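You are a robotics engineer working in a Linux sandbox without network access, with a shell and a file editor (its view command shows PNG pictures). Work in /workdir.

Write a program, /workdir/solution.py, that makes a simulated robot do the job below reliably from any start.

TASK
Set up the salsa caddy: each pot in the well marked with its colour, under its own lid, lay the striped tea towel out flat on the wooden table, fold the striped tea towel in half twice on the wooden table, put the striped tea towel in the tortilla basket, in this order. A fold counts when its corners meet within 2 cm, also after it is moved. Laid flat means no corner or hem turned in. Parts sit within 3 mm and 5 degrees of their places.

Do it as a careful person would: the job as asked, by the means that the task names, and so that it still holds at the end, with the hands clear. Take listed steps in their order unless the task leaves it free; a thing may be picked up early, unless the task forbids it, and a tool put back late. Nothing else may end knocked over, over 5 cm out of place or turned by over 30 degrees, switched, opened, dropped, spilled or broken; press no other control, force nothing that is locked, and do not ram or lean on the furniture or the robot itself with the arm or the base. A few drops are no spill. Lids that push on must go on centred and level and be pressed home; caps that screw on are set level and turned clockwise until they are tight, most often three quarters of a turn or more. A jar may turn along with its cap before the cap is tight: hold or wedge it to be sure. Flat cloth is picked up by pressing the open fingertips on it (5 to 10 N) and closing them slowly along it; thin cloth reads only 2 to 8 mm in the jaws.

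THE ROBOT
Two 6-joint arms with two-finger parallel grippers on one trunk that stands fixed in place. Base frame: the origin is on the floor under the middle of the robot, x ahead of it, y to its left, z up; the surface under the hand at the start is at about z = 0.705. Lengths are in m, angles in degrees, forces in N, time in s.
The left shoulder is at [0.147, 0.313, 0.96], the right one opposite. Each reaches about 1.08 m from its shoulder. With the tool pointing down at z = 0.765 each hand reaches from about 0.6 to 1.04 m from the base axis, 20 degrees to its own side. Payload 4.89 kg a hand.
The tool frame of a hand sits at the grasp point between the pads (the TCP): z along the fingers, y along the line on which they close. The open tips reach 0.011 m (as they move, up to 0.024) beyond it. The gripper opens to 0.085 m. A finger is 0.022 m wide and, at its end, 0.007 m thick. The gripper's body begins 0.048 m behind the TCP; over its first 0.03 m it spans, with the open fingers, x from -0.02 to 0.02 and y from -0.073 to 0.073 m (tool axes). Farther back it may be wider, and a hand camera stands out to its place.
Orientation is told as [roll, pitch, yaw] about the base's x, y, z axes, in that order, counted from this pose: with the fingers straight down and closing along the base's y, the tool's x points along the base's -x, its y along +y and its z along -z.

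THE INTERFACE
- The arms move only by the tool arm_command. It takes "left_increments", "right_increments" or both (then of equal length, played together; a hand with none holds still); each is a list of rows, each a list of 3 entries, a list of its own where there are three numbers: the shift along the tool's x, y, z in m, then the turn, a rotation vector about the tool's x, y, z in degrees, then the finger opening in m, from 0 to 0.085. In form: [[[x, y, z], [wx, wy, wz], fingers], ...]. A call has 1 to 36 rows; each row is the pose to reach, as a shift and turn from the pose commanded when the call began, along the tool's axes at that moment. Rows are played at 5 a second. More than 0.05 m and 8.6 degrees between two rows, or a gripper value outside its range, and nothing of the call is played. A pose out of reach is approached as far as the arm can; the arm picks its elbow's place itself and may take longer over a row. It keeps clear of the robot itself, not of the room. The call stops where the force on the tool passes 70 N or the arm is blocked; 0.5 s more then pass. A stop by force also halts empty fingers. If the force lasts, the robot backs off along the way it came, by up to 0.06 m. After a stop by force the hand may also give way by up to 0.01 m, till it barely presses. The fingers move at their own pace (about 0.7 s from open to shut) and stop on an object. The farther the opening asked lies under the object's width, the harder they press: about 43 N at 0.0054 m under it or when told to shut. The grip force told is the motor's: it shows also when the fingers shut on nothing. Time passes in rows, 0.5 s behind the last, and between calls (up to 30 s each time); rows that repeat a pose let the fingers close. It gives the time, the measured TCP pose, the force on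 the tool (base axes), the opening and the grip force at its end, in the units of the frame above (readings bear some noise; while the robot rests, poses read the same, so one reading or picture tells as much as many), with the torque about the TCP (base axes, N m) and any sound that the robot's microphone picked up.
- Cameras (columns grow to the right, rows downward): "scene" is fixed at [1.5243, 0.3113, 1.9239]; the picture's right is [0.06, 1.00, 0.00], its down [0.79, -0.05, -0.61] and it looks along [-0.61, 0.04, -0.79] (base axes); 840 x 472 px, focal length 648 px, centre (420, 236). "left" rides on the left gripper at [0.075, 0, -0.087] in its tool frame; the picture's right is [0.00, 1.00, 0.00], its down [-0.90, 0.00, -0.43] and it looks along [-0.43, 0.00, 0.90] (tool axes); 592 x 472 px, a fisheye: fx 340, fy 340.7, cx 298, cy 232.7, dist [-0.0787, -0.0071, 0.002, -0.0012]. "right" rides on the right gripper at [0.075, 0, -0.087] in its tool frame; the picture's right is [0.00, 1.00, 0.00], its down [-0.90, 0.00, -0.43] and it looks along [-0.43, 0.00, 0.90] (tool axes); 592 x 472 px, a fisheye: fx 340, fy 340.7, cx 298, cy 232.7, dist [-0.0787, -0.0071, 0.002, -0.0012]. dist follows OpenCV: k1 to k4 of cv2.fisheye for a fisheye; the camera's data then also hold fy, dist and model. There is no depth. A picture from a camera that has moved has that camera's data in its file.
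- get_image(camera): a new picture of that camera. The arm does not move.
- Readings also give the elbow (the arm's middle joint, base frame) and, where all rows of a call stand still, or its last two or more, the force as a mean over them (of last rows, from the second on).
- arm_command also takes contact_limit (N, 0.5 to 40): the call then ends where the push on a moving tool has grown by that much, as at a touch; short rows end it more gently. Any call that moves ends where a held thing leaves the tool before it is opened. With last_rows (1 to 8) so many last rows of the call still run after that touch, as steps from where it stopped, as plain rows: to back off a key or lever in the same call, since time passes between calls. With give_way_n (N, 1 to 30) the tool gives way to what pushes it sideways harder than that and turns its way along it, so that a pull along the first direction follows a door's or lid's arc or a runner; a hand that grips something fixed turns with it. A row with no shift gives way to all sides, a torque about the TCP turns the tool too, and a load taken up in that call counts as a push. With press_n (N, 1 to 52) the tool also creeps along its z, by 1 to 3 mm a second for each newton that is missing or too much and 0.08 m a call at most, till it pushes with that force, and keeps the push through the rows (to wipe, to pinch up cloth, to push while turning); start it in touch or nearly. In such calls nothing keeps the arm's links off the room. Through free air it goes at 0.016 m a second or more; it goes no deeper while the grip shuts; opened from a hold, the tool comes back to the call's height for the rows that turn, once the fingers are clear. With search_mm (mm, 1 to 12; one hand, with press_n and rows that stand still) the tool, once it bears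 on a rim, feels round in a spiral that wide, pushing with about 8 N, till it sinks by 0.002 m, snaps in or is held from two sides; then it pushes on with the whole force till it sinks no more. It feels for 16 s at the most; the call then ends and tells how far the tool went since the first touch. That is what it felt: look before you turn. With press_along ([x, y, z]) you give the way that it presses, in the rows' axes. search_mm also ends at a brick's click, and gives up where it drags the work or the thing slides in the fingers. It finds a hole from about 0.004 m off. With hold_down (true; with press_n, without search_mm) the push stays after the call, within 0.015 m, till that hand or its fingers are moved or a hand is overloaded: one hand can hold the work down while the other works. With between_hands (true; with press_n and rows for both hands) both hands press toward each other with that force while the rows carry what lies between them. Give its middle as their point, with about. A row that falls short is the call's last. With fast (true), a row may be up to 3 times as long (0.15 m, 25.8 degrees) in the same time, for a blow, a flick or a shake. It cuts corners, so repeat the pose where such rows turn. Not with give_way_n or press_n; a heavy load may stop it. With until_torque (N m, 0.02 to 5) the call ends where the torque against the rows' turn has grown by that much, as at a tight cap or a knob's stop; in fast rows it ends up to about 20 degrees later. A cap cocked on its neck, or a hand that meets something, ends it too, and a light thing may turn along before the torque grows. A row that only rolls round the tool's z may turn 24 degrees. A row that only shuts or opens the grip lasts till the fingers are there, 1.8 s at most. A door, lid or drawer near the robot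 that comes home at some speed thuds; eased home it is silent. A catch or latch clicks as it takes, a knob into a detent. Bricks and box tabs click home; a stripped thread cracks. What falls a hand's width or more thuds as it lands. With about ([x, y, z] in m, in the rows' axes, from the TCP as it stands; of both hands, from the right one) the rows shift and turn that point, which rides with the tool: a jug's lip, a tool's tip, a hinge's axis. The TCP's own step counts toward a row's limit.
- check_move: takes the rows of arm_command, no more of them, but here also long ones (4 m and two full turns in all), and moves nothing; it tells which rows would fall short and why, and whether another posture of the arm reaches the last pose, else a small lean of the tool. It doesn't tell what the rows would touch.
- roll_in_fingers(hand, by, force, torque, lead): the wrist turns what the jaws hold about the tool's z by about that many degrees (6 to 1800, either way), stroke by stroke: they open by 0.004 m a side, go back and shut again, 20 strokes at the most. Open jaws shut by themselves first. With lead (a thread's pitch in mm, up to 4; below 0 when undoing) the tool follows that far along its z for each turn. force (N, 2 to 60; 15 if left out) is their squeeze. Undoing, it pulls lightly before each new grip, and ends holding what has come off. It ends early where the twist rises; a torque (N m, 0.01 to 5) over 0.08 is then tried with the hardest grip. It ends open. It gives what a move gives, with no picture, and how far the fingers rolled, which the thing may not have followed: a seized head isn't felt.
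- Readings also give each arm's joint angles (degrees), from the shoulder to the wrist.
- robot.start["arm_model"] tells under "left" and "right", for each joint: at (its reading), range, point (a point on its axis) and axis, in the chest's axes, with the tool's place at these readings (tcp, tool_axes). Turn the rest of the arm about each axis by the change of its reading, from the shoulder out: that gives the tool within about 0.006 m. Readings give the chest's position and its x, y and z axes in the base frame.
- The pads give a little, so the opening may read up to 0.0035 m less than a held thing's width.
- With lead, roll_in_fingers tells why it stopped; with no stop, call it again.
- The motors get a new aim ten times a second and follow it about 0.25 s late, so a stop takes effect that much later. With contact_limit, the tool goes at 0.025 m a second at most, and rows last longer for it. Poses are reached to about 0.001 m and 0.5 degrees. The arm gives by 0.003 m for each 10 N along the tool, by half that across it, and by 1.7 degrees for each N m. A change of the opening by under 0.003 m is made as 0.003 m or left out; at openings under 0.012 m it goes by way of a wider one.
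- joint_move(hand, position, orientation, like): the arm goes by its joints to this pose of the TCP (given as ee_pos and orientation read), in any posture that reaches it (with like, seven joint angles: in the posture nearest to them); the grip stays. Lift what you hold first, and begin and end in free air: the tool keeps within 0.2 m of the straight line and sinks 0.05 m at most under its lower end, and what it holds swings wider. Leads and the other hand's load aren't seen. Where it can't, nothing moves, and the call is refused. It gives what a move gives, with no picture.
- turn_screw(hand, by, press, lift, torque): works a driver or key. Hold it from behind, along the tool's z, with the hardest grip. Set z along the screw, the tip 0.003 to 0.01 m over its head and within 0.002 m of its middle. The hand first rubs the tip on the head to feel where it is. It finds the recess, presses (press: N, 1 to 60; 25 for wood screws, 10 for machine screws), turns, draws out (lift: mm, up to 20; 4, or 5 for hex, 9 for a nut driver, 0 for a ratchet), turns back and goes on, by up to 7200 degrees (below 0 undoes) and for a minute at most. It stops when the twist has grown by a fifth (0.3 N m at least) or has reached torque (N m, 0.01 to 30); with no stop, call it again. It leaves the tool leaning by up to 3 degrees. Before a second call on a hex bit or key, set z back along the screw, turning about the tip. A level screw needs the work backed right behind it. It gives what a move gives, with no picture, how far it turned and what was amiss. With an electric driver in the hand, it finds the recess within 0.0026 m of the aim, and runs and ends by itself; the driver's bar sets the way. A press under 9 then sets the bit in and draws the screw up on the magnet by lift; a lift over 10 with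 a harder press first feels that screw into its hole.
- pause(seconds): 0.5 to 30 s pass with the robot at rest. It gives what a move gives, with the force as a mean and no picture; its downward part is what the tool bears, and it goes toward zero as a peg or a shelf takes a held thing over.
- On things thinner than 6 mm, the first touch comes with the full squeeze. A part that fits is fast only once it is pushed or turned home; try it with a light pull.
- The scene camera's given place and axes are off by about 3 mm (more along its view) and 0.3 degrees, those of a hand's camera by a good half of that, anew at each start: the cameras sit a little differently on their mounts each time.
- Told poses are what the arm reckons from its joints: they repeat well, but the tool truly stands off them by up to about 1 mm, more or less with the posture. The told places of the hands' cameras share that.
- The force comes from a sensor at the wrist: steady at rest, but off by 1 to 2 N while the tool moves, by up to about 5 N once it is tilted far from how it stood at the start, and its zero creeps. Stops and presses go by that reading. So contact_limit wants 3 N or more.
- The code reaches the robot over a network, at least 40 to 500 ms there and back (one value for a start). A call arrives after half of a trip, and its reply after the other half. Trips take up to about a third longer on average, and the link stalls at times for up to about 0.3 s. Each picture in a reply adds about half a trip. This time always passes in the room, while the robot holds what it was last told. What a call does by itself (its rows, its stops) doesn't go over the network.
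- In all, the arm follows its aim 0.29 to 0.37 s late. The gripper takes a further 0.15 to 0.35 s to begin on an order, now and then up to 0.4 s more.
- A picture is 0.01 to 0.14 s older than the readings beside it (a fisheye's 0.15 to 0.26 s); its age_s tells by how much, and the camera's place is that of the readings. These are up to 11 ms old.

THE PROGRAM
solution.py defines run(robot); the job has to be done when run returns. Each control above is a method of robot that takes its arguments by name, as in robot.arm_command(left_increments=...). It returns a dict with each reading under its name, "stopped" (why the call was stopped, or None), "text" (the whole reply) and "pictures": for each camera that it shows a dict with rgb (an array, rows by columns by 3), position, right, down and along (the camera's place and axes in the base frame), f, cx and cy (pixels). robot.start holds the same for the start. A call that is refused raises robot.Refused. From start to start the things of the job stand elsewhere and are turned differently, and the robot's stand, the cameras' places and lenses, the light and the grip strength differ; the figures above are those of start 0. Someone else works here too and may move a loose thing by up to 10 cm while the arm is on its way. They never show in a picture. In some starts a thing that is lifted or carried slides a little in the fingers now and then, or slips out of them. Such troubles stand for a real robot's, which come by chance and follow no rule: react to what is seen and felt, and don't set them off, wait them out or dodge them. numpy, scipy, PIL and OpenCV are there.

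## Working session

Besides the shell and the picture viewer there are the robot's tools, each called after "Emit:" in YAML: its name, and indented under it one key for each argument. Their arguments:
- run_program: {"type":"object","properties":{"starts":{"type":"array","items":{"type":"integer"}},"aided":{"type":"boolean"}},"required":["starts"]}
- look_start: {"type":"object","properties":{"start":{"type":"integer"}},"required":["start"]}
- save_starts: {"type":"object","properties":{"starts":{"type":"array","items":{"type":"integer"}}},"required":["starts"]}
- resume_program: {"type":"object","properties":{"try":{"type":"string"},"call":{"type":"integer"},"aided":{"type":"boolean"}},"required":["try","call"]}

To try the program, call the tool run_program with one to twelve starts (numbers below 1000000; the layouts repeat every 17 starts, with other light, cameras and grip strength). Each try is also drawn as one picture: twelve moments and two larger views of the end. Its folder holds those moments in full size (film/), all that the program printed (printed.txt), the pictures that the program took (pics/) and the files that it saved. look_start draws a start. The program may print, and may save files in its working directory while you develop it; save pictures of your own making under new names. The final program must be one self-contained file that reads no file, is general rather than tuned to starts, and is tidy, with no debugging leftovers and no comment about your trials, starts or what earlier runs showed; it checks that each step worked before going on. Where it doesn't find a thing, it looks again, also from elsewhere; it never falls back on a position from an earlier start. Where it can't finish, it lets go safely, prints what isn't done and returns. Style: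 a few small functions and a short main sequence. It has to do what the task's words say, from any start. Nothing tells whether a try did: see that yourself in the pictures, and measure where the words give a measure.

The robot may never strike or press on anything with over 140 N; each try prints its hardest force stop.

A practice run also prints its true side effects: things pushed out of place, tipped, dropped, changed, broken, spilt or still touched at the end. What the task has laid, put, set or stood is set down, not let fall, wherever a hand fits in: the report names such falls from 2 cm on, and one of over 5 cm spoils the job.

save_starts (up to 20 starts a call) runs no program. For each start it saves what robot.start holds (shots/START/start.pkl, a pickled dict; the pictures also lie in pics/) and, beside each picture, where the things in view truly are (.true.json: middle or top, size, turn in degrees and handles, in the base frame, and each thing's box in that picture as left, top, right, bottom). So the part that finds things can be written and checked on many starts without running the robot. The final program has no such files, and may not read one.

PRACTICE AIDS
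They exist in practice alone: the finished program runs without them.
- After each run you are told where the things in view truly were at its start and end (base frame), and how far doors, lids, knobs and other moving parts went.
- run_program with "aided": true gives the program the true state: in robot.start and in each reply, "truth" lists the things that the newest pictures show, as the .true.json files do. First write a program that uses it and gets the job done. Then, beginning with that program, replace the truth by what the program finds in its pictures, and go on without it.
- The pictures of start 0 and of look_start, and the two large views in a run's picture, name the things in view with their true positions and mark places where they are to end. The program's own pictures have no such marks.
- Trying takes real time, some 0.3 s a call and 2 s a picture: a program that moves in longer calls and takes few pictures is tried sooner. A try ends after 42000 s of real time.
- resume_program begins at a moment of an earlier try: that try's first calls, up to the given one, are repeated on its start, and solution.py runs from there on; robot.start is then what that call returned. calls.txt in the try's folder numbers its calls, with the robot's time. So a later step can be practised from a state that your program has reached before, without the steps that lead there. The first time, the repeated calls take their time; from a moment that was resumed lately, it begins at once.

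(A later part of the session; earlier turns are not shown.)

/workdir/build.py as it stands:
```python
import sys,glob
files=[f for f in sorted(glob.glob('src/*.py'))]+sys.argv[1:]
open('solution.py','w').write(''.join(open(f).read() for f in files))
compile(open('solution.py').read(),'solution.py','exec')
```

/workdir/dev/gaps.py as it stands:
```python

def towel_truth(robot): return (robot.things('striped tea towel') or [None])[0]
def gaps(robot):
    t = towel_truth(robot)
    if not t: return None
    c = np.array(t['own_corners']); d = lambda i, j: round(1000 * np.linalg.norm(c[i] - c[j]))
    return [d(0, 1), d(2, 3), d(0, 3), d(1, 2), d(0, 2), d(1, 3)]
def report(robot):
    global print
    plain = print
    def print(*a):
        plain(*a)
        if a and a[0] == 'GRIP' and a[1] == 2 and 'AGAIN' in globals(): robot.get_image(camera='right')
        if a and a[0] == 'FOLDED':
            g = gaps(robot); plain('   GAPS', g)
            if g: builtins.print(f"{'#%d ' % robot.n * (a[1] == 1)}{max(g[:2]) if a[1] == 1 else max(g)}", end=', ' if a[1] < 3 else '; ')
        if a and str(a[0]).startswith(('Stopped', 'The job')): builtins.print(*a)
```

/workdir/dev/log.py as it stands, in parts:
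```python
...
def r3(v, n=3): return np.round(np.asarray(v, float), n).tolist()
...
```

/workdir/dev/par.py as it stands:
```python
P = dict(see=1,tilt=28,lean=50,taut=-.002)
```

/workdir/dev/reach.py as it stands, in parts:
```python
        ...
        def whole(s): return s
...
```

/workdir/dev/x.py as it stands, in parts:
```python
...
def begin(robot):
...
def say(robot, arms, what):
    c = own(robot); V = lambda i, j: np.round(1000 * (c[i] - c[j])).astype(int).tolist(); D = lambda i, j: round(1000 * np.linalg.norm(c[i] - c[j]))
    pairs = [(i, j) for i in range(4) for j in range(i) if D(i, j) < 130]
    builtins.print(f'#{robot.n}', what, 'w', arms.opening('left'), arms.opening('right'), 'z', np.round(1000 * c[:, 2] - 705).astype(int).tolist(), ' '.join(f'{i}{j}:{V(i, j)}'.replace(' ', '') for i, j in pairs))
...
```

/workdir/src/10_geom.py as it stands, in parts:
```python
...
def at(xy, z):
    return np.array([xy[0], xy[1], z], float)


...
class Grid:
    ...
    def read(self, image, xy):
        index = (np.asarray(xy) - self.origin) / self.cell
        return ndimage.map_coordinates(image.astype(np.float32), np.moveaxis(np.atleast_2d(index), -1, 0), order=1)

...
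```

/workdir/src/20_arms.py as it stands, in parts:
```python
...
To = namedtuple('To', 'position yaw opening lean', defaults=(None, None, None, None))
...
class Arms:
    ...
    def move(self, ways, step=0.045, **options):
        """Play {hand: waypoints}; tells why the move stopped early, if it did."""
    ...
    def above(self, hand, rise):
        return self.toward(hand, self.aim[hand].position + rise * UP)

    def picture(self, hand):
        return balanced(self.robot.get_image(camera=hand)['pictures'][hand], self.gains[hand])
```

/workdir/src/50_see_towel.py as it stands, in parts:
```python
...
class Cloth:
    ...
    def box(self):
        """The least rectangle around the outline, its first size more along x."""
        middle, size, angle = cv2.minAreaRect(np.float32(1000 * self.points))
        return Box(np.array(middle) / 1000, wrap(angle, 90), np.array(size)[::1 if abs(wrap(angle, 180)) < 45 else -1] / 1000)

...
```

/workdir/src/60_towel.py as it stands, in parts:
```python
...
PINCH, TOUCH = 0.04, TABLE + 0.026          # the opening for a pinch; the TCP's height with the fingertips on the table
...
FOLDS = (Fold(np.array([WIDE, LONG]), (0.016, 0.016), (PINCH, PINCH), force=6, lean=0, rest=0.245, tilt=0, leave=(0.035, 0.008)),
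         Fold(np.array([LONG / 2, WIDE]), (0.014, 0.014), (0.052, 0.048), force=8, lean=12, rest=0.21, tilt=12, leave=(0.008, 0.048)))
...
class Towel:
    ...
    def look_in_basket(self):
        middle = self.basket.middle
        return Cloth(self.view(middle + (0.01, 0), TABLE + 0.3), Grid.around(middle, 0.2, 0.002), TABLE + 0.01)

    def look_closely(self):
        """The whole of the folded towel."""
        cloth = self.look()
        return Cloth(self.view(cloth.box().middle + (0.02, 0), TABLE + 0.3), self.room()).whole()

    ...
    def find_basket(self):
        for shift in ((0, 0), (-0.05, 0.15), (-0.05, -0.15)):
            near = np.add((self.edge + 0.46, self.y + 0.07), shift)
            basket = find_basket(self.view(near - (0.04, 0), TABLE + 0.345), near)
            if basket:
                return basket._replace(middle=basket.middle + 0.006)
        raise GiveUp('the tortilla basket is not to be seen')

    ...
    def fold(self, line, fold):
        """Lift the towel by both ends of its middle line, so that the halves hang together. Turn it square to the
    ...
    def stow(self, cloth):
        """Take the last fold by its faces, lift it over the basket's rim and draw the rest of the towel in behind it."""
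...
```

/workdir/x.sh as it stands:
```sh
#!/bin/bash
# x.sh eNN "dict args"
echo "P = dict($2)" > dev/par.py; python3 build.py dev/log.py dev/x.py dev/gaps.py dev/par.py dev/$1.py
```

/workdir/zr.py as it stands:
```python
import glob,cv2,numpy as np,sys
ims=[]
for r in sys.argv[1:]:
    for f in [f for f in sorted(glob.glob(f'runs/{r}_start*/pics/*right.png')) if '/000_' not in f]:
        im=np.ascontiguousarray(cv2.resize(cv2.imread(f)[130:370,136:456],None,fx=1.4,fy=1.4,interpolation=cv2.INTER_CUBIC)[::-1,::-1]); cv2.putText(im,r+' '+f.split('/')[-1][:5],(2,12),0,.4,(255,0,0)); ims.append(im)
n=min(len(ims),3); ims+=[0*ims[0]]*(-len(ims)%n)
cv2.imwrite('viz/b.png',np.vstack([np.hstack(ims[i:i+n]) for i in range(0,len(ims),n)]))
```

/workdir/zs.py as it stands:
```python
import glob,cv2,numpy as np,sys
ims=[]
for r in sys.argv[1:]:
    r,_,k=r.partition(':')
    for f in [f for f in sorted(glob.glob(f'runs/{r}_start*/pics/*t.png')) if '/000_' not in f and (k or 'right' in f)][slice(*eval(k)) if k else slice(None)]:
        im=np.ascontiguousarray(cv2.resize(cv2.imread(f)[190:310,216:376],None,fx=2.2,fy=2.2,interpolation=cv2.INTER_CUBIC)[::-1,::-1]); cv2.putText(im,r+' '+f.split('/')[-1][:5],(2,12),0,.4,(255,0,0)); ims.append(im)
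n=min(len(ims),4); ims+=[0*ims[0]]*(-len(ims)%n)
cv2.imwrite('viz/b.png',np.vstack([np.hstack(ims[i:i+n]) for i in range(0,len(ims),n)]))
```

View /workdir/viz/b.png

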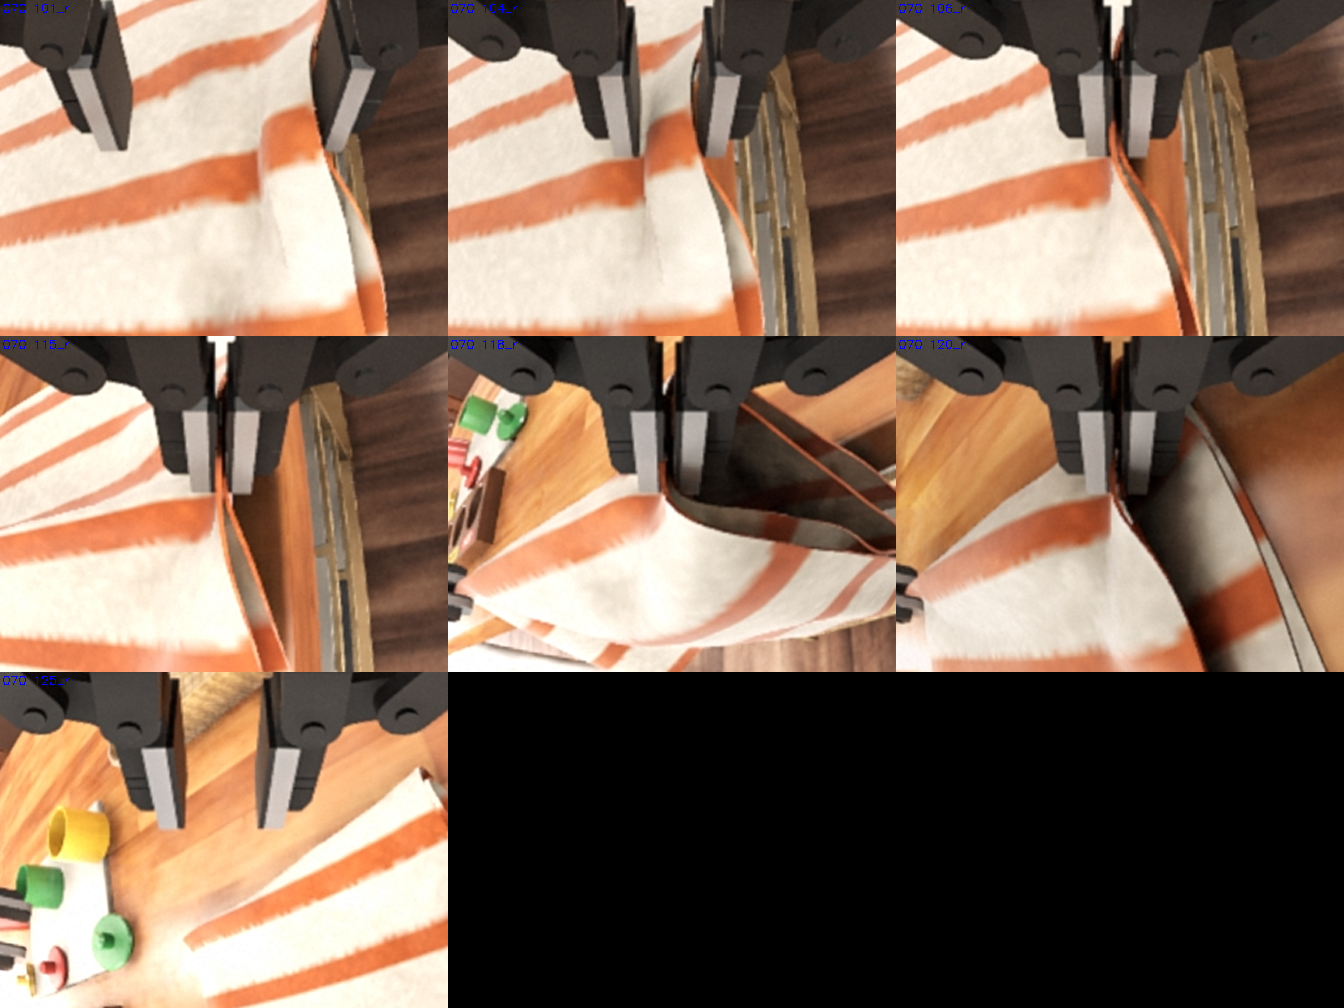

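View /workdir/viz/a.png

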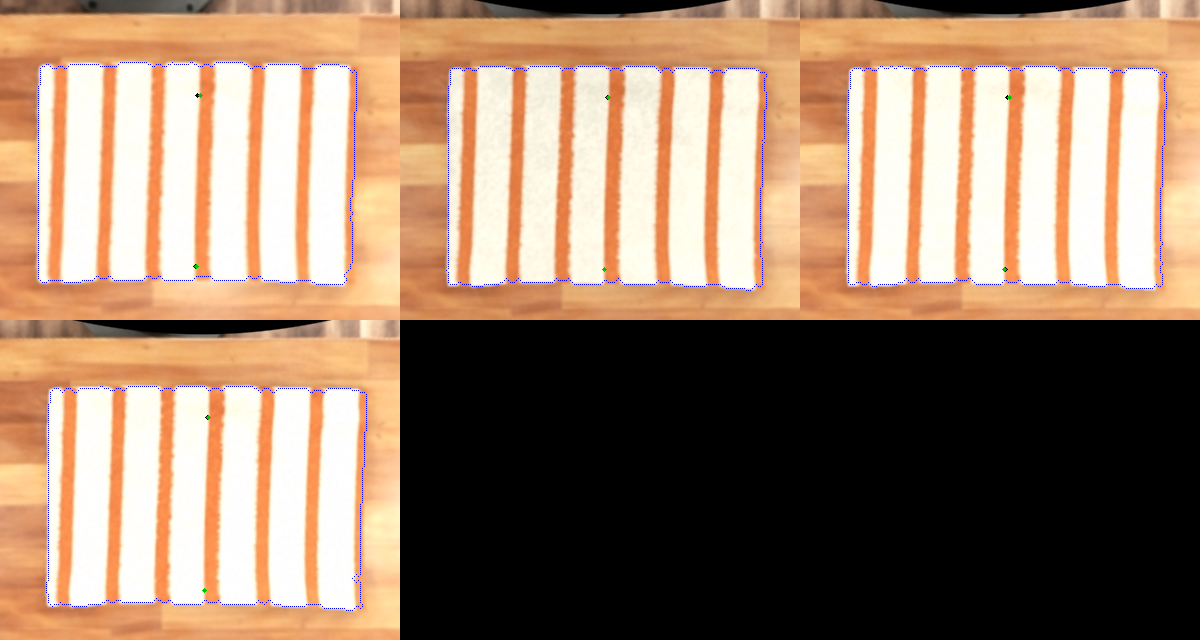

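```bash
cd /workdir
cat > dev/e52.py <<'E'
def run(robot):
    robot, arms, t = begin(robot); report(robot)
    yb, yt, hx = P.get('yb', .1205), P.get('yt', .124), P.get('hx', .386)
    R = lambda *w, **k: arms.move({'right': list(w)}, **k)
    def show(what, see=0): say(robot, arms, what); see and arms.picture('right')
    arms.move({'left': [To(at((.588, .12), TOUCH + .13), -1, .048, np.array([0, 12., 0]))]})
    t.gather({'right': To(at((hx + P.get('in1', .018), yt), 0), -1, P.get('o1', .032))}, force=P.get('f1', 5)); show('top', 1)
    R(arms.above('right', .008), To(at((hx + P.get('in1', .018) + P.get('back', .016), yb), TOUCH + .012)), To(at((hx + P.get('in1', .018) + P.get('back', .016), yb), TOUCH + .005)), step=.005)
    R(To(opening=P.get('rel', .02))); R(To(at((hx, yb), TOUCH + .04))); show('back', 1)
    gather = t.gather
    def seen(*a, **k): gather(*a, **k); show('gathered', 1)
    t.gather = seen
    carry = t.carry
    def told(*a, **k):
        carry(*a, **k)
        if t.holding: show('carried', 1)
    t.carry = told
    t.fold(np.array([(hx + P.get('in2', 0.001), yb), (.588, .12)]), FOLDS[1]._replace(openings=(P.get('o2', .04), .048), force=P.get('f2', 6)))
    cloth = t.look_closely(); show(f'{r3(cloth.box().size)}')
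    if P.get('stow'):
        t.basket = t.find_basket(); t.stow(cloth); cloth = t.look_in_basket().whole(); show(f'{r3(cloth.box().size)}')
E
./x.sh e52 ""
```

```text
(no output)
```

Emit:
resume_program:
  try: "036_start39"
  call: 74
  aided: true

```text
start 39: the program ran to its end; ended at 203 s after 29 calls; force stops 0; side effects: none; picture: runs/071_start39/film.png
truly, at the start (base frame, m): salsa pot middle [0.668, 0.537, 0.738], turned 88.0 degrees; salsa lid middle [0.574, 0.394, 0.726], turned -50.0 degrees; salsa pot middle [0.686, 0.415, 0.738], turned -78.0 degrees; salsa lid middle [0.568, 0.658, 0.726], turned 167.0 degrees; salsa pot middle [0.668, 0.665, 0.736], turned 127.0 degrees; salsa lid middle [0.57, 0.539, 0.728], turned -133.0 degrees; striped tea towel middle [0.519, 0.18, 0.73], its own corners [[0.504, 0.141, 0.706], [0.494, 0.3, 0.706], [0.535, 0.242, 0.706], [0.531, 0.019, 0.706]], 22% lying open; wooden table top [0.686, -0.136, 0.705], turned 0.0 degrees; tortilla basket top [0.79, 0.19, 0.709], turned -87.0 degrees; salsa caddy middle [0.467, 0.52, 0.717], turned -90.0 degrees; salsa pot board middle [0.635, 0.531, 0.709], turned -87.0 degrees; coffee mill crank middle [0.69, -0.337, 0.903], turned to 0.0 degrees (shut 0.0, open 360.0); tortilla basket middle [0.79, 0.19, 0.725], turned -87.0 degrees
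truly, at the end (base frame, m): salsa pot middle [0.668, 0.537, 0.738], turned 88.0 degrees; salsa lid middle [0.574, 0.394, 0.726], turned -50.0 degrees; salsa pot middle [0.686, 0.415, 0.738], turned -78.0 degrees; salsa lid middle [0.568, 0.658, 0.726], turned 167.0 degrees; salsa pot middle [0.668, 0.665, 0.736], turned 127.0 degrees; salsa lid middle [0.57, 0.539, 0.728], turned -133.0 degrees; striped tea towel middle [0.483, 0.183, 0.709], its own corners [[0.409, 0.079, 0.708], [0.431, 0.074, 0.706], [0.418, 0.075, 0.712], [0.403, 0.082, 0.709]], 27% lying open; wooden table top [0.686, -0.136, 0.705], turned 0.0 degrees; tortilla basket top [0.824, 0.185, 0.709], turned -90.0 degrees; coffee mill crank middle [0.69, -0.337, 0.903], turned to 0.0 degrees (shut 0.0, open 360.0); teal gym shorts middle [0.47, -0.283, 0.74], its own corners (two of the hem, then the upper outer ends) [[0.519, -0.294, 0.706], [0.514, -0.177, 0.706], [0.403, -0.164, 0.71], [0.38, -0.312, 0.707]], the middle of its top edge [0.449, -0.206, 0.706], 18% lying open; coffee mill middle [0.69, -0.27, 0.788], turned -90.0 degrees; coffee mill drawer middle [0.668, -0.27, 0.737], slid to 0.0 (shut 0.0, open 0.075); mug middle [0.644, -0.431, 0.751], turned 150.0 degrees; tortilla basket middle [0.824, 0.185, 0.725], turned -90.0 degrees; salsa caddy middle [0.467, 0.52, 0.717], turned -90.0 degrees
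truly, parts that move: coffee mill crank turns from 0 (shut) to 360 (open) degrees: 0 at the start, 0 to 0 on the way, 0 at the end; coffee mill drawer slides from 0 (shut) to 75 (open) mm: 0 at the start, 0 to 0 on the way, 0 at the end
#6 top w 0.0483 0.0029 z [1, 3, 4, 1] 10:[-5,12,2] 32:[8,6,-3]
#10 back w 0.0483 0.0195 z [1, 3, 4, 2] 10:[-5,15,2] 32:[9,14,-2]
#16 gathered w 0.0048 0.0035 z [1, 3, 4, 2] 10:[-4,15,2] 32:[10,15,-2]
#19 carried w 0.0045 0.0032 z [-71, -52, -53, -70] 10:[6,-5,19] 20:[-4,-7,18] 21:[-10,-2,-1] 30:[-2,0,1] 31:[-8,5,-18] 32:[2,7,-17]
#21 carried w 0.0045 0.0035 z [3, 1, 7, 4] 10:[22,-5,-2] 20:[10,-5,4] 21:[-12,0,6] 30:[-5,3,1] 31:[-27,8,3] 32:[-15,8,-3]
#29 [0.17, 0.223] w 0.0848 0.0848 z [3, 1, 7, 4] 10:[22,-5,-2] 20:[9,-4,4] 21:[-13,1,6] 30:[-6,3,1] 31:[-28,8,3] 32:[-15,7,-3]
```

```bash
cd /workdir && python3 zr.py 071
```

```text
(no output)
```

View /workdir/viz/b.png

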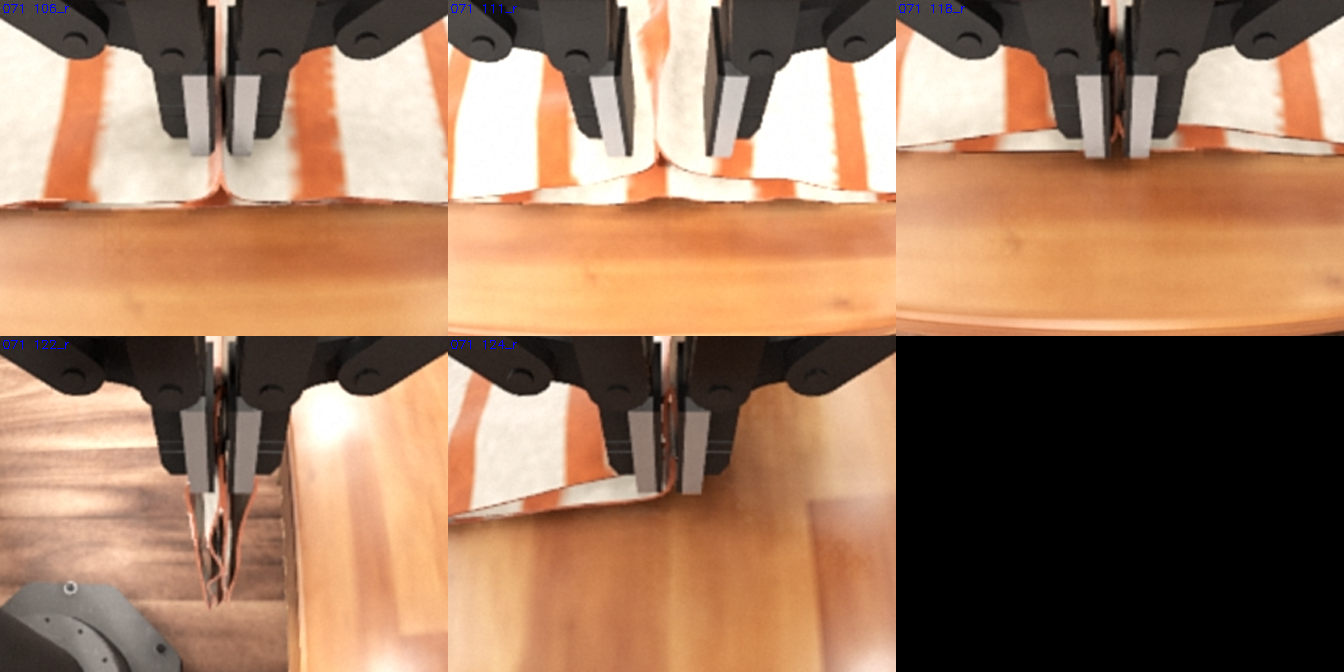

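```bash
cd /workdir
python3 - <<'E'
s=open('dev/e52.py').read()
s=s.replace("R(To(opening=P.get('rel', .02))); R(","R(To(), To(), press_n=P.get('f3', 5)); R(*[To(opening=o) for o in np.linspace(.01, P.get('rel', .036), 3)], To(), press_n=P.get('f3', 5)); show('reversed', 1); R(arms.above('right', .03)); R(")
open('dev/e53.py','w').write(s)
E
./x.sh e53 ""
```

```text
(no output)
```

Emit:
resume_program:
  try: "036_start39"
  call: 74
  aided: true

```text
start 39: the program ran to its end; ended at 206 s after 32 calls; force stops 0; side effects: none; picture: runs/072_start39/film.png
truly, at the start (base frame, m): salsa pot middle [0.668, 0.537, 0.738], turned 88.0 degrees; salsa lid middle [0.574, 0.394, 0.726], turned -50.0 degrees; salsa pot middle [0.686, 0.415, 0.738], turned -78.0 degrees; salsa lid middle [0.568, 0.658, 0.726], turned 167.0 degrees; salsa pot middle [0.668, 0.665, 0.736], turned 127.0 degrees; salsa lid middle [0.57, 0.539, 0.728], turned -133.0 degrees; striped tea towel middle [0.519, 0.18, 0.73], its own corners [[0.504, 0.141, 0.706], [0.494, 0.3, 0.706], [0.535, 0.242, 0.706], [0.531, 0.019, 0.706]], 22% lying open; wooden table top [0.686, -0.136, 0.705], turned 0.0 degrees; tortilla basket top [0.79, 0.19, 0.709], turned -87.0 degrees; salsa caddy middle [0.467, 0.52, 0.717], turned -90.0 degrees; salsa pot board middle [0.635, 0.531, 0.709], turned -87.0 degrees; coffee mill crank middle [0.69, -0.337, 0.903], turned to 0.0 degrees (shut 0.0, open 360.0); tortilla basket middle [0.79, 0.19, 0.725], turned -87.0 degrees
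truly, at the end (base frame, m): salsa pot middle [0.668, 0.537, 0.738], turned 88.0 degrees; salsa lid middle [0.574, 0.394, 0.726], turned -50.0 degrees; salsa pot middle [0.686, 0.415, 0.738], turned -78.0 degrees; salsa lid middle [0.568, 0.658, 0.726], turned 167.0 degrees; salsa pot middle [0.668, 0.665, 0.736], turned 127.0 degrees; salsa lid middle [0.57, 0.539, 0.728], turned -133.0 degrees; striped tea towel middle [0.458, 0.218, 0.711], its own corners [[0.319, 0.256, 0.705], [0.412, 0.08, 0.707], [0.402, 0.088, 0.707], [0.317, 0.254, 0.715]], 33% lying open; wooden table top [0.686, -0.136, 0.705], turned 0.0 degrees; tortilla basket top [0.824, 0.185, 0.709], turned -90.0 degrees; coffee mill crank middle [0.69, -0.337, 0.903], turned to 0.0 degrees (shut 0.0, open 360.0); teal gym shorts middle [0.47, -0.283, 0.74], its own corners (two of the hem, then the upper outer ends) [[0.519, -0.294, 0.706], [0.514, -0.177, 0.706], [0.403, -0.164, 0.71], [0.38, -0.312, 0.707]], the middle of its top edge [0.449, -0.206, 0.706], 18% lying open; coffee mill middle [0.69, -0.27, 0.788], turned -90.0 degrees; coffee mill drawer middle [0.668, -0.27, 0.737], slid to 0.0 (shut 0.0, open 0.075); mug middle [0.644, -0.431, 0.751], turned 150.0 degrees; salsa caddy middle [0.467, 0.52, 0.717], turned -90.0 degrees
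truly, parts that move: coffee mill crank turns from 0 (shut) to 360 (open) degrees: 0 at the start, 0 to 0 on the way, 0 at the end; coffee mill drawer slides from 0 (shut) to 75 (open) mm: 0 at the start, 0 to 0 on the way, 0 at the end
#6 top w 0.0483 0.0029 z [1, 3, 4, 1] 10:[-5,12,2] 32:[8,6,-3]
#10 reversed w 0.0483 0.0365 z [1, 3, 4, 1] 10:[-5,16,2] 32:[10,14,-3]
#13 back w 0.0483 0.0365 z [1, 3, 4, 1] 10:[-4,16,2] 32:[10,14,-3]
#19 gathered w 0.0035 0.0029 z [1, 3, 5, 1] 10:[-4,14,2] 32:[9,11,-4]
#22 carried w 0.0032 0.0029 z [-157, -67, -73, -151] 21:[-11,-17,-6] 30:[-27,-16,6]
#24 carried w 0.0035 0.0032 z [0, 2, 2, 10] 21:[-10,8,0] 30:[-2,-2,10]
#32 [0.226, 0.246] w 0.0851 0.0848 z [0, 2, 2, 10] 21:[-10,8,0] 30:[-2,-2,10]
```

```bash
cd /workdir && python3 zr.py 072
```

```text
(no output)
```

View /workdir/viz/b.png

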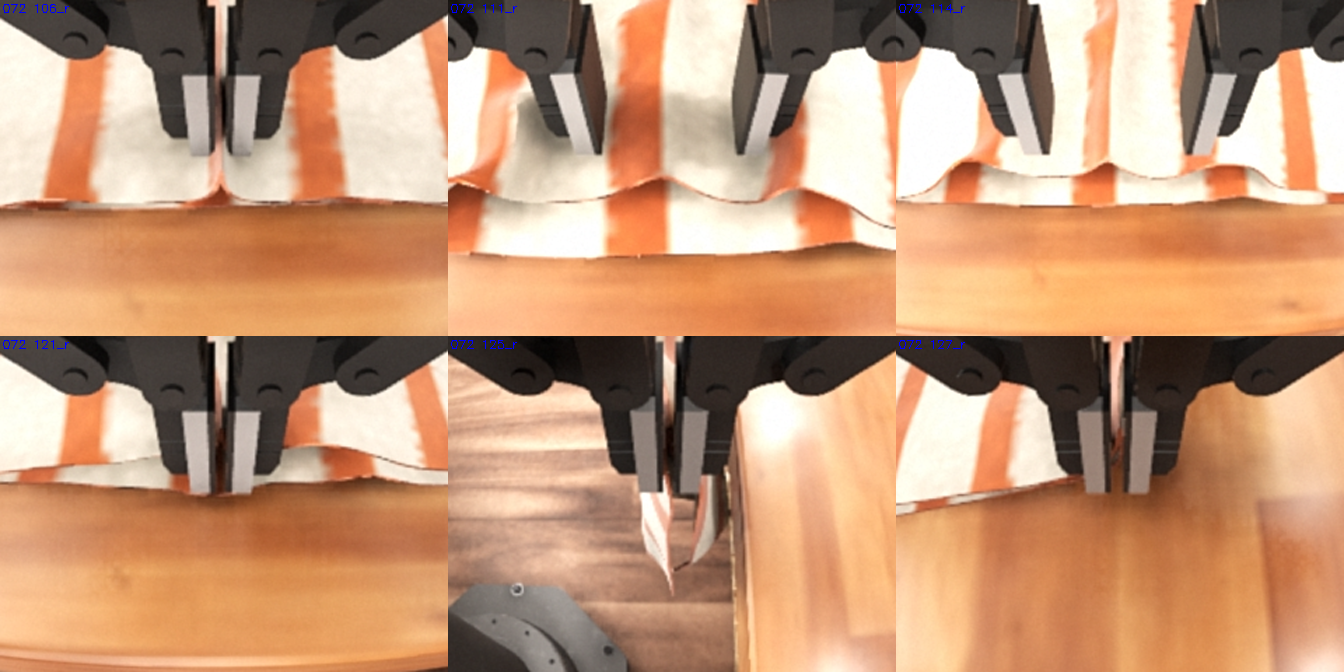

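```bash
cd /workdir && python3 zs.py 072:3,6 071:2,5; grep -A12 "^#14" runs/072_start39/log.txt | cut -c1-160
```

```text
#14 PIC right
#15 t=175/77 l [0.5878,0.1208,0.7714] o=[0.3,12.0,0.2] F=[0.1,-0.6,-0.1] w=0.0483 g=0.0  
#15 t=175/77 r [0.3866,0.1204,0.7715] o=[-0.2,0.0,-0.4] F=[0.0,-0.2,0.2] w=0.0403 g=0.1  
#16 t=177/84 l [0.5883,0.1207,0.7304] o=[0.3,11.9,0.2] F=[0.2,0.3,0.3] w=0.0483 g=0.0 {'contact_limit': 4} stopped in row 10 (right hand): the force on the tool
#16 t=177/84 r [0.387,0.1209,0.73] o=[-0.1,0.0,-0.4] F=[0.0,-0.4,2.2] w=0.0403 g=0.1 {'contact_limit': 4} stopped in row 10 (right hand): the force on the tool 
   TOWEL [[0.383,-0.032,0.706],[0.379,-0.017,0.708],[0.38,0.262,0.709],[0.39,0.276,0.706]] open 0.49 top 0.723
#17 t=179/89 l [0.5883,0.121,0.7291] o=[0.1,11.7,0.2] F=[0.7,0.4,6.3] w=0.0483 g=0.3 {'press_n': 6} 
#17 t=179/89 r [0.387,0.1209,0.7297] o=[-0.1,-0.1,-0.4] F=[-0.3,-0.6,4.7] w=0.0403 g=0.2 {'press_n': 6} 
#18 t=182/103 l [0.589,0.1202,0.732] o=[-0.1,11.7,0.1] F=[0.4,-0.6,6.1] w=0.0122 g=0.6 {'press_n': 6} 
#18 t=182/103 r [0.3872,0.1205,0.7319] o=[-0.1,-0.2,-0.4] F=[1.7,-0.3,4.4] w=0.0122 g=1.9 {'press_n': 6} 
   TOWEL [[0.389,-0.029,0.706],[0.385,-0.015,0.708],[0.387,0.261,0.71],[0.396,0.273,0.706]] open 0.48 top 0.73
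#19 t=183/115 l [0.5879,0.1205,0.7322] o=[0.4,11.8,0.2] F=[0.3,0.3,0.1] w=0.0035 g=33.4  
#19 t=183/115 r [0.3874,0.1204,0.7327] o=[-0.1,-0.2,-0.4] F=[0.8,0.4,0.3] w=0.0029 g=4.9  
```

View /workdir/viz/b.png

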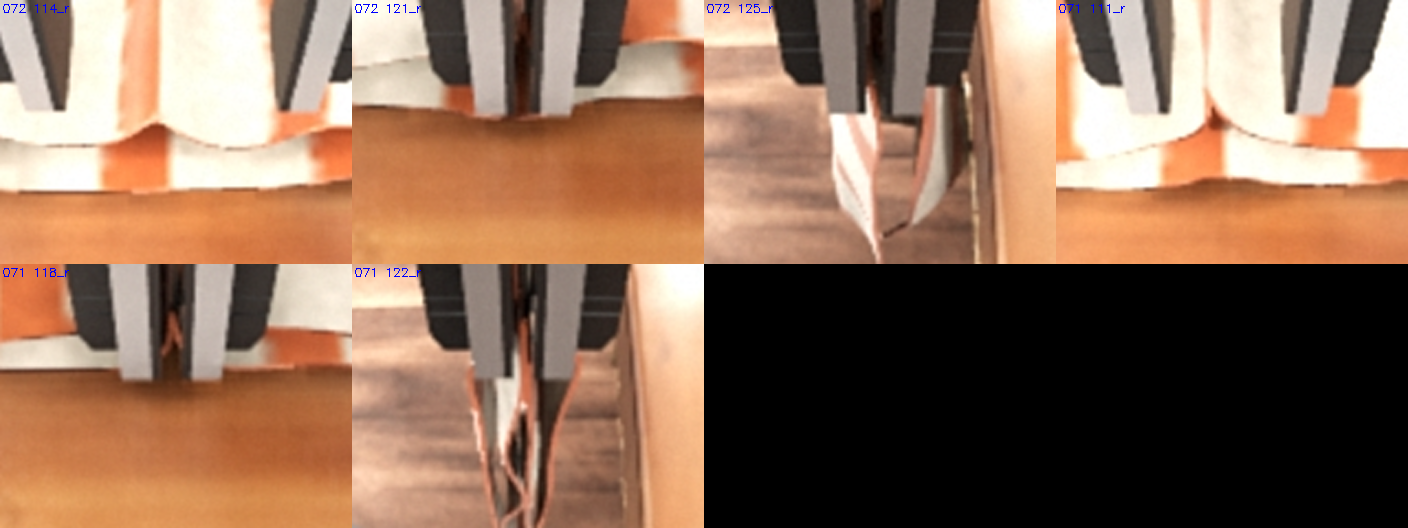

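```bash
cd /workdir
./x.sh e53 "back=.024,in2=-.003,stow=1"
```

```text
(no output)
```

Emit:
resume_program:
  try: "036_start39"
  call: 74
  aided: true

```text
start 39: the program ran to its end; ended at 228 s after 45 calls; force stops 0; side effects: none; picture: runs/073_start39/film.png
truly, at the start (base frame, m): salsa pot middle [0.668, 0.537, 0.738], turned 88.0 degrees; salsa lid middle [0.574, 0.394, 0.726], turned -50.0 degrees; salsa pot middle [0.686, 0.415, 0.738], turned -78.0 degrees; salsa lid middle [0.568, 0.658, 0.726], turned 167.0 degrees; salsa pot middle [0.668, 0.665, 0.736], turned 127.0 degrees; salsa lid middle [0.57, 0.539, 0.728], turned -133.0 degrees; striped tea towel middle [0.519, 0.18, 0.73], its own corners [[0.504, 0.141, 0.706], [0.494, 0.3, 0.706], [0.535, 0.242, 0.706], [0.531, 0.019, 0.706]], 22% lying open; wooden table top [0.686, -0.136, 0.705], turned 0.0 degrees; tortilla basket top [0.79, 0.19, 0.709], turned -87.0 degrees; salsa caddy middle [0.467, 0.52, 0.717], turned -90.0 degrees; salsa pot board middle [0.635, 0.531, 0.709], turned -87.0 degrees; coffee mill crank middle [0.69, -0.337, 0.903], turned to 0.0 degrees (shut 0.0, open 360.0); tortilla basket middle [0.79, 0.19, 0.725], turned -87.0 degrees
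truly, at the end (base frame, m): salsa pot middle [0.668, 0.537, 0.738], turned 88.0 degrees; salsa lid middle [0.574, 0.394, 0.726], turned -50.0 degrees; salsa pot middle [0.686, 0.415, 0.738], turned -78.0 degrees; salsa lid middle [0.568, 0.658, 0.726], turned 167.0 degrees; salsa pot middle [0.668, 0.665, 0.736], turned 127.0 degrees; salsa lid middle [0.57, 0.539, 0.728], turned -133.0 degrees; striped tea towel middle [0.855, 0.184, 0.713], its own corners [[0.784, 0.08, 0.712], [0.784, 0.084, 0.71], [0.783, 0.079, 0.716], [0.783, 0.076, 0.713]], 26% lying open; wooden table top [0.686, -0.136, 0.705], turned 0.0 degrees; tortilla basket top [0.824, 0.185, 0.709], turned -90.0 degrees; tortilla basket middle [0.824, 0.185, 0.725], turned -90.0 degrees; coffee mill crank middle [0.69, -0.337, 0.903], turned to 0.0 degrees (shut 0.0, open 360.0); teal gym shorts middle [0.47, -0.283, 0.74], its own corners (two of the hem, then the upper outer ends) [[0.519, -0.294, 0.706], [0.514, -0.177, 0.706], [0.403, -0.164, 0.71], [0.38, -0.312, 0.707]], the middle of its top edge [0.449, -0.206, 0.706], 18% lying open; coffee mill middle [0.69, -0.27, 0.788], turned -90.0 degrees; coffee mill drawer middle [0.668, -0.27, 0.737], slid to 0.0 (shut 0.0, open 0.075); mug middle [0.644, -0.431, 0.751], turned 150.0 degrees; coffee dripper middle [0.907, -0.228, 0.864], turned 170.0 degrees
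truly, parts that move: coffee mill crank turns from 0 (shut) to 360 (open) degrees: 0 at the start, 0 to 0 on the way, 0 at the end; coffee mill drawer slides from 0 (shut) to 75 (open) mm: 0 at the start, 0 to 0 on the way, 0 at the end
#6 top w 0.0483 0.0029 z [1, 3, 4, 1] 10:[-5,12,2] 32:[8,6,-3]
#10 reversed w 0.0483 0.0365 z [1, 3, 5, 2] 10:[-3,17,2] 32:[9,17,-3]
#13 back w 0.0483 0.0365 z [1, 3, 4, 2] 10:[-3,16,2] 32:[9,15,-2]
#19 gathered w 0.0045 0.0029 z [1, 3, 5, 2] 10:[-3,15,2] 32:[11,17,-3]
#22 carried w 0.0032 0.0029 z [-71, -72, -71, -71] 10:[4,8,-1] 20:[-4,7,0] 21:[-8,-1,1] 30:[-2,-1,0] 31:[-6,-9,1] 32:[2,-8,0]
#24 carried w 0.0035 0.0029 z [2, 1, 7, 3] 10:[-1,6,-1] 20:[-6,2,5] 21:[-5,-4,6] 30:[-1,-5,1] 31:[0,-11,2] 32:[5,-7,-4]
#32 [0.162, 0.226] w 0.0848 0.0848 z [2, 1, 8, 3] 10:[-1,6,-1] 20:[-4,1,6] 21:[-3,-5,7] 30:[-1,-4,1] 31:[0,-10,2] 32:[3,-5,-5]
#38 carried w 0.0026 0.0848 z [7, 5, 11, 8] 10:[1,4,-2] 20:[0,-1,4] 21:[-1,-5,6] 30:[-1,-4,1] 31:[-2,-8,3] 32:[-1,-3,-3]
#40 carried w 0.0026 0.0848 z [7, 5, 11, 8] 10:[1,4,-2] 20:[-1,-1,4] 21:[-2,-5,6] 30:[-1,-4,1] 31:[-2,-8,3] 32:[0,-3,-3]
#45 [0.159, 0.227] w 0.0848 0.0848 z [7, 5, 11, 8] 10:[0,4,-2] 20:[-1,-1,4] 21:[-1,-5,6] 30:[-1,-4,1] 31:[-1,-8,3] 32:[0,-3,-3]
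```

```bash
cd /workdir && python3 zr.py 073
```

```text
(no output)
```

View /workdir/viz/b.png

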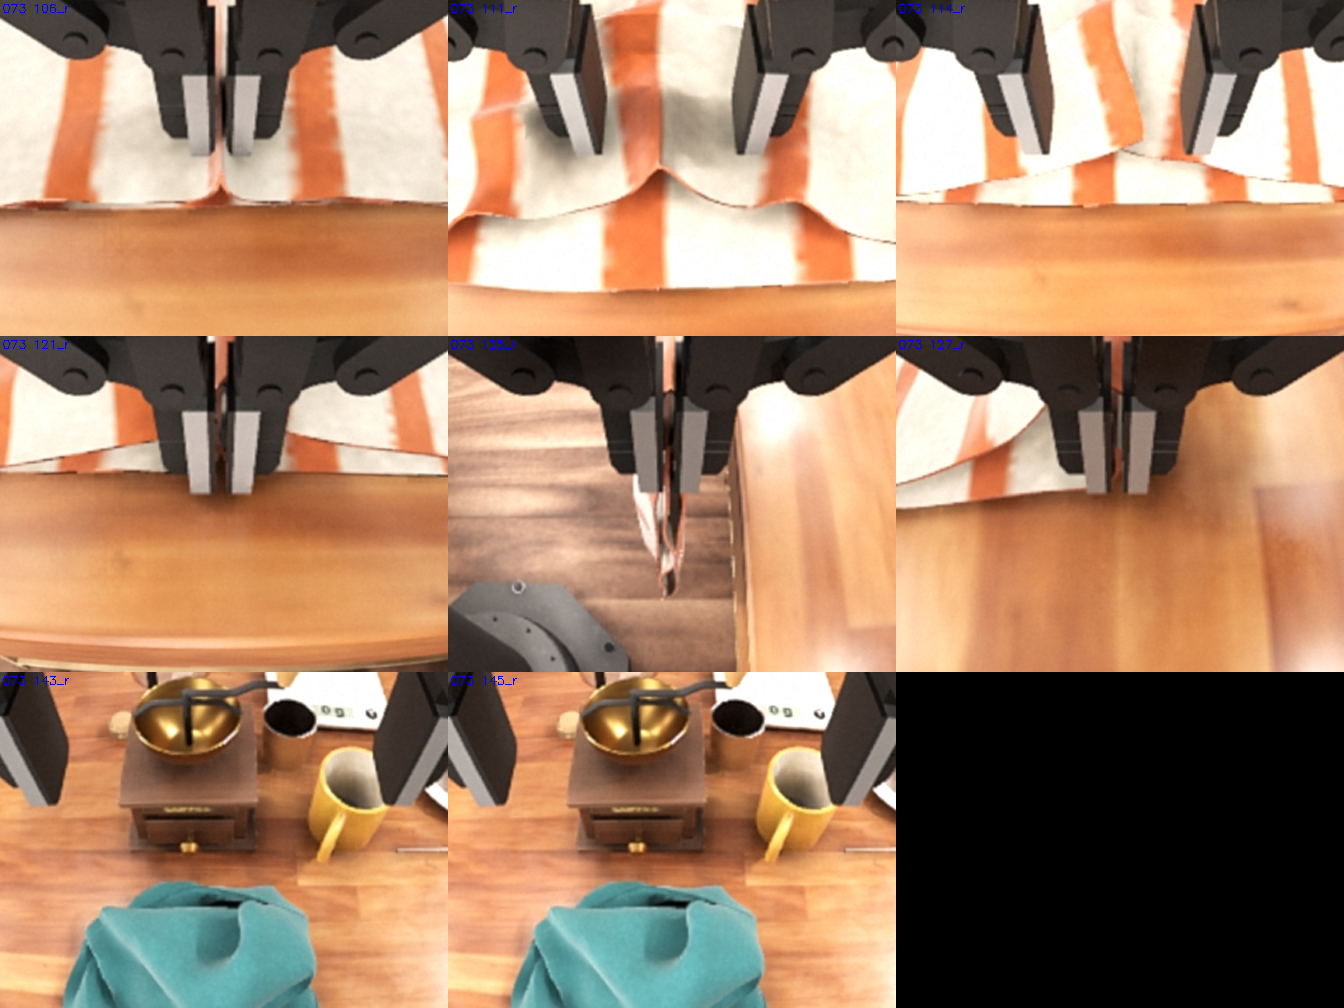

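```bash
cd /workdir
ls runs/073_start39/pics/*left.png; python3 - <<'E'
import cv2,glob,numpy as np
fs=sorted(glob.glob('/workdir/runs/073_start39/pics/*left.png'))
ims=[cv2.resize(cv2.imread(f)[100:400,100:500],None,fx=1.6,fy=1.6,interpolation=cv2.INTER_CUBIC) for f in (fs[-3],fs[-1])]
cv2.imwrite('/workdir/viz/a.png',np.hstack(ims))
E
```

```text
runs/073_start39/pics/098_left.png
runs/073_start39/pics/133_left.png
runs/073_start39/pics/135_left.png
runs/073_start39/pics/137_left.png
runs/073_start39/pics/150_left.png
```

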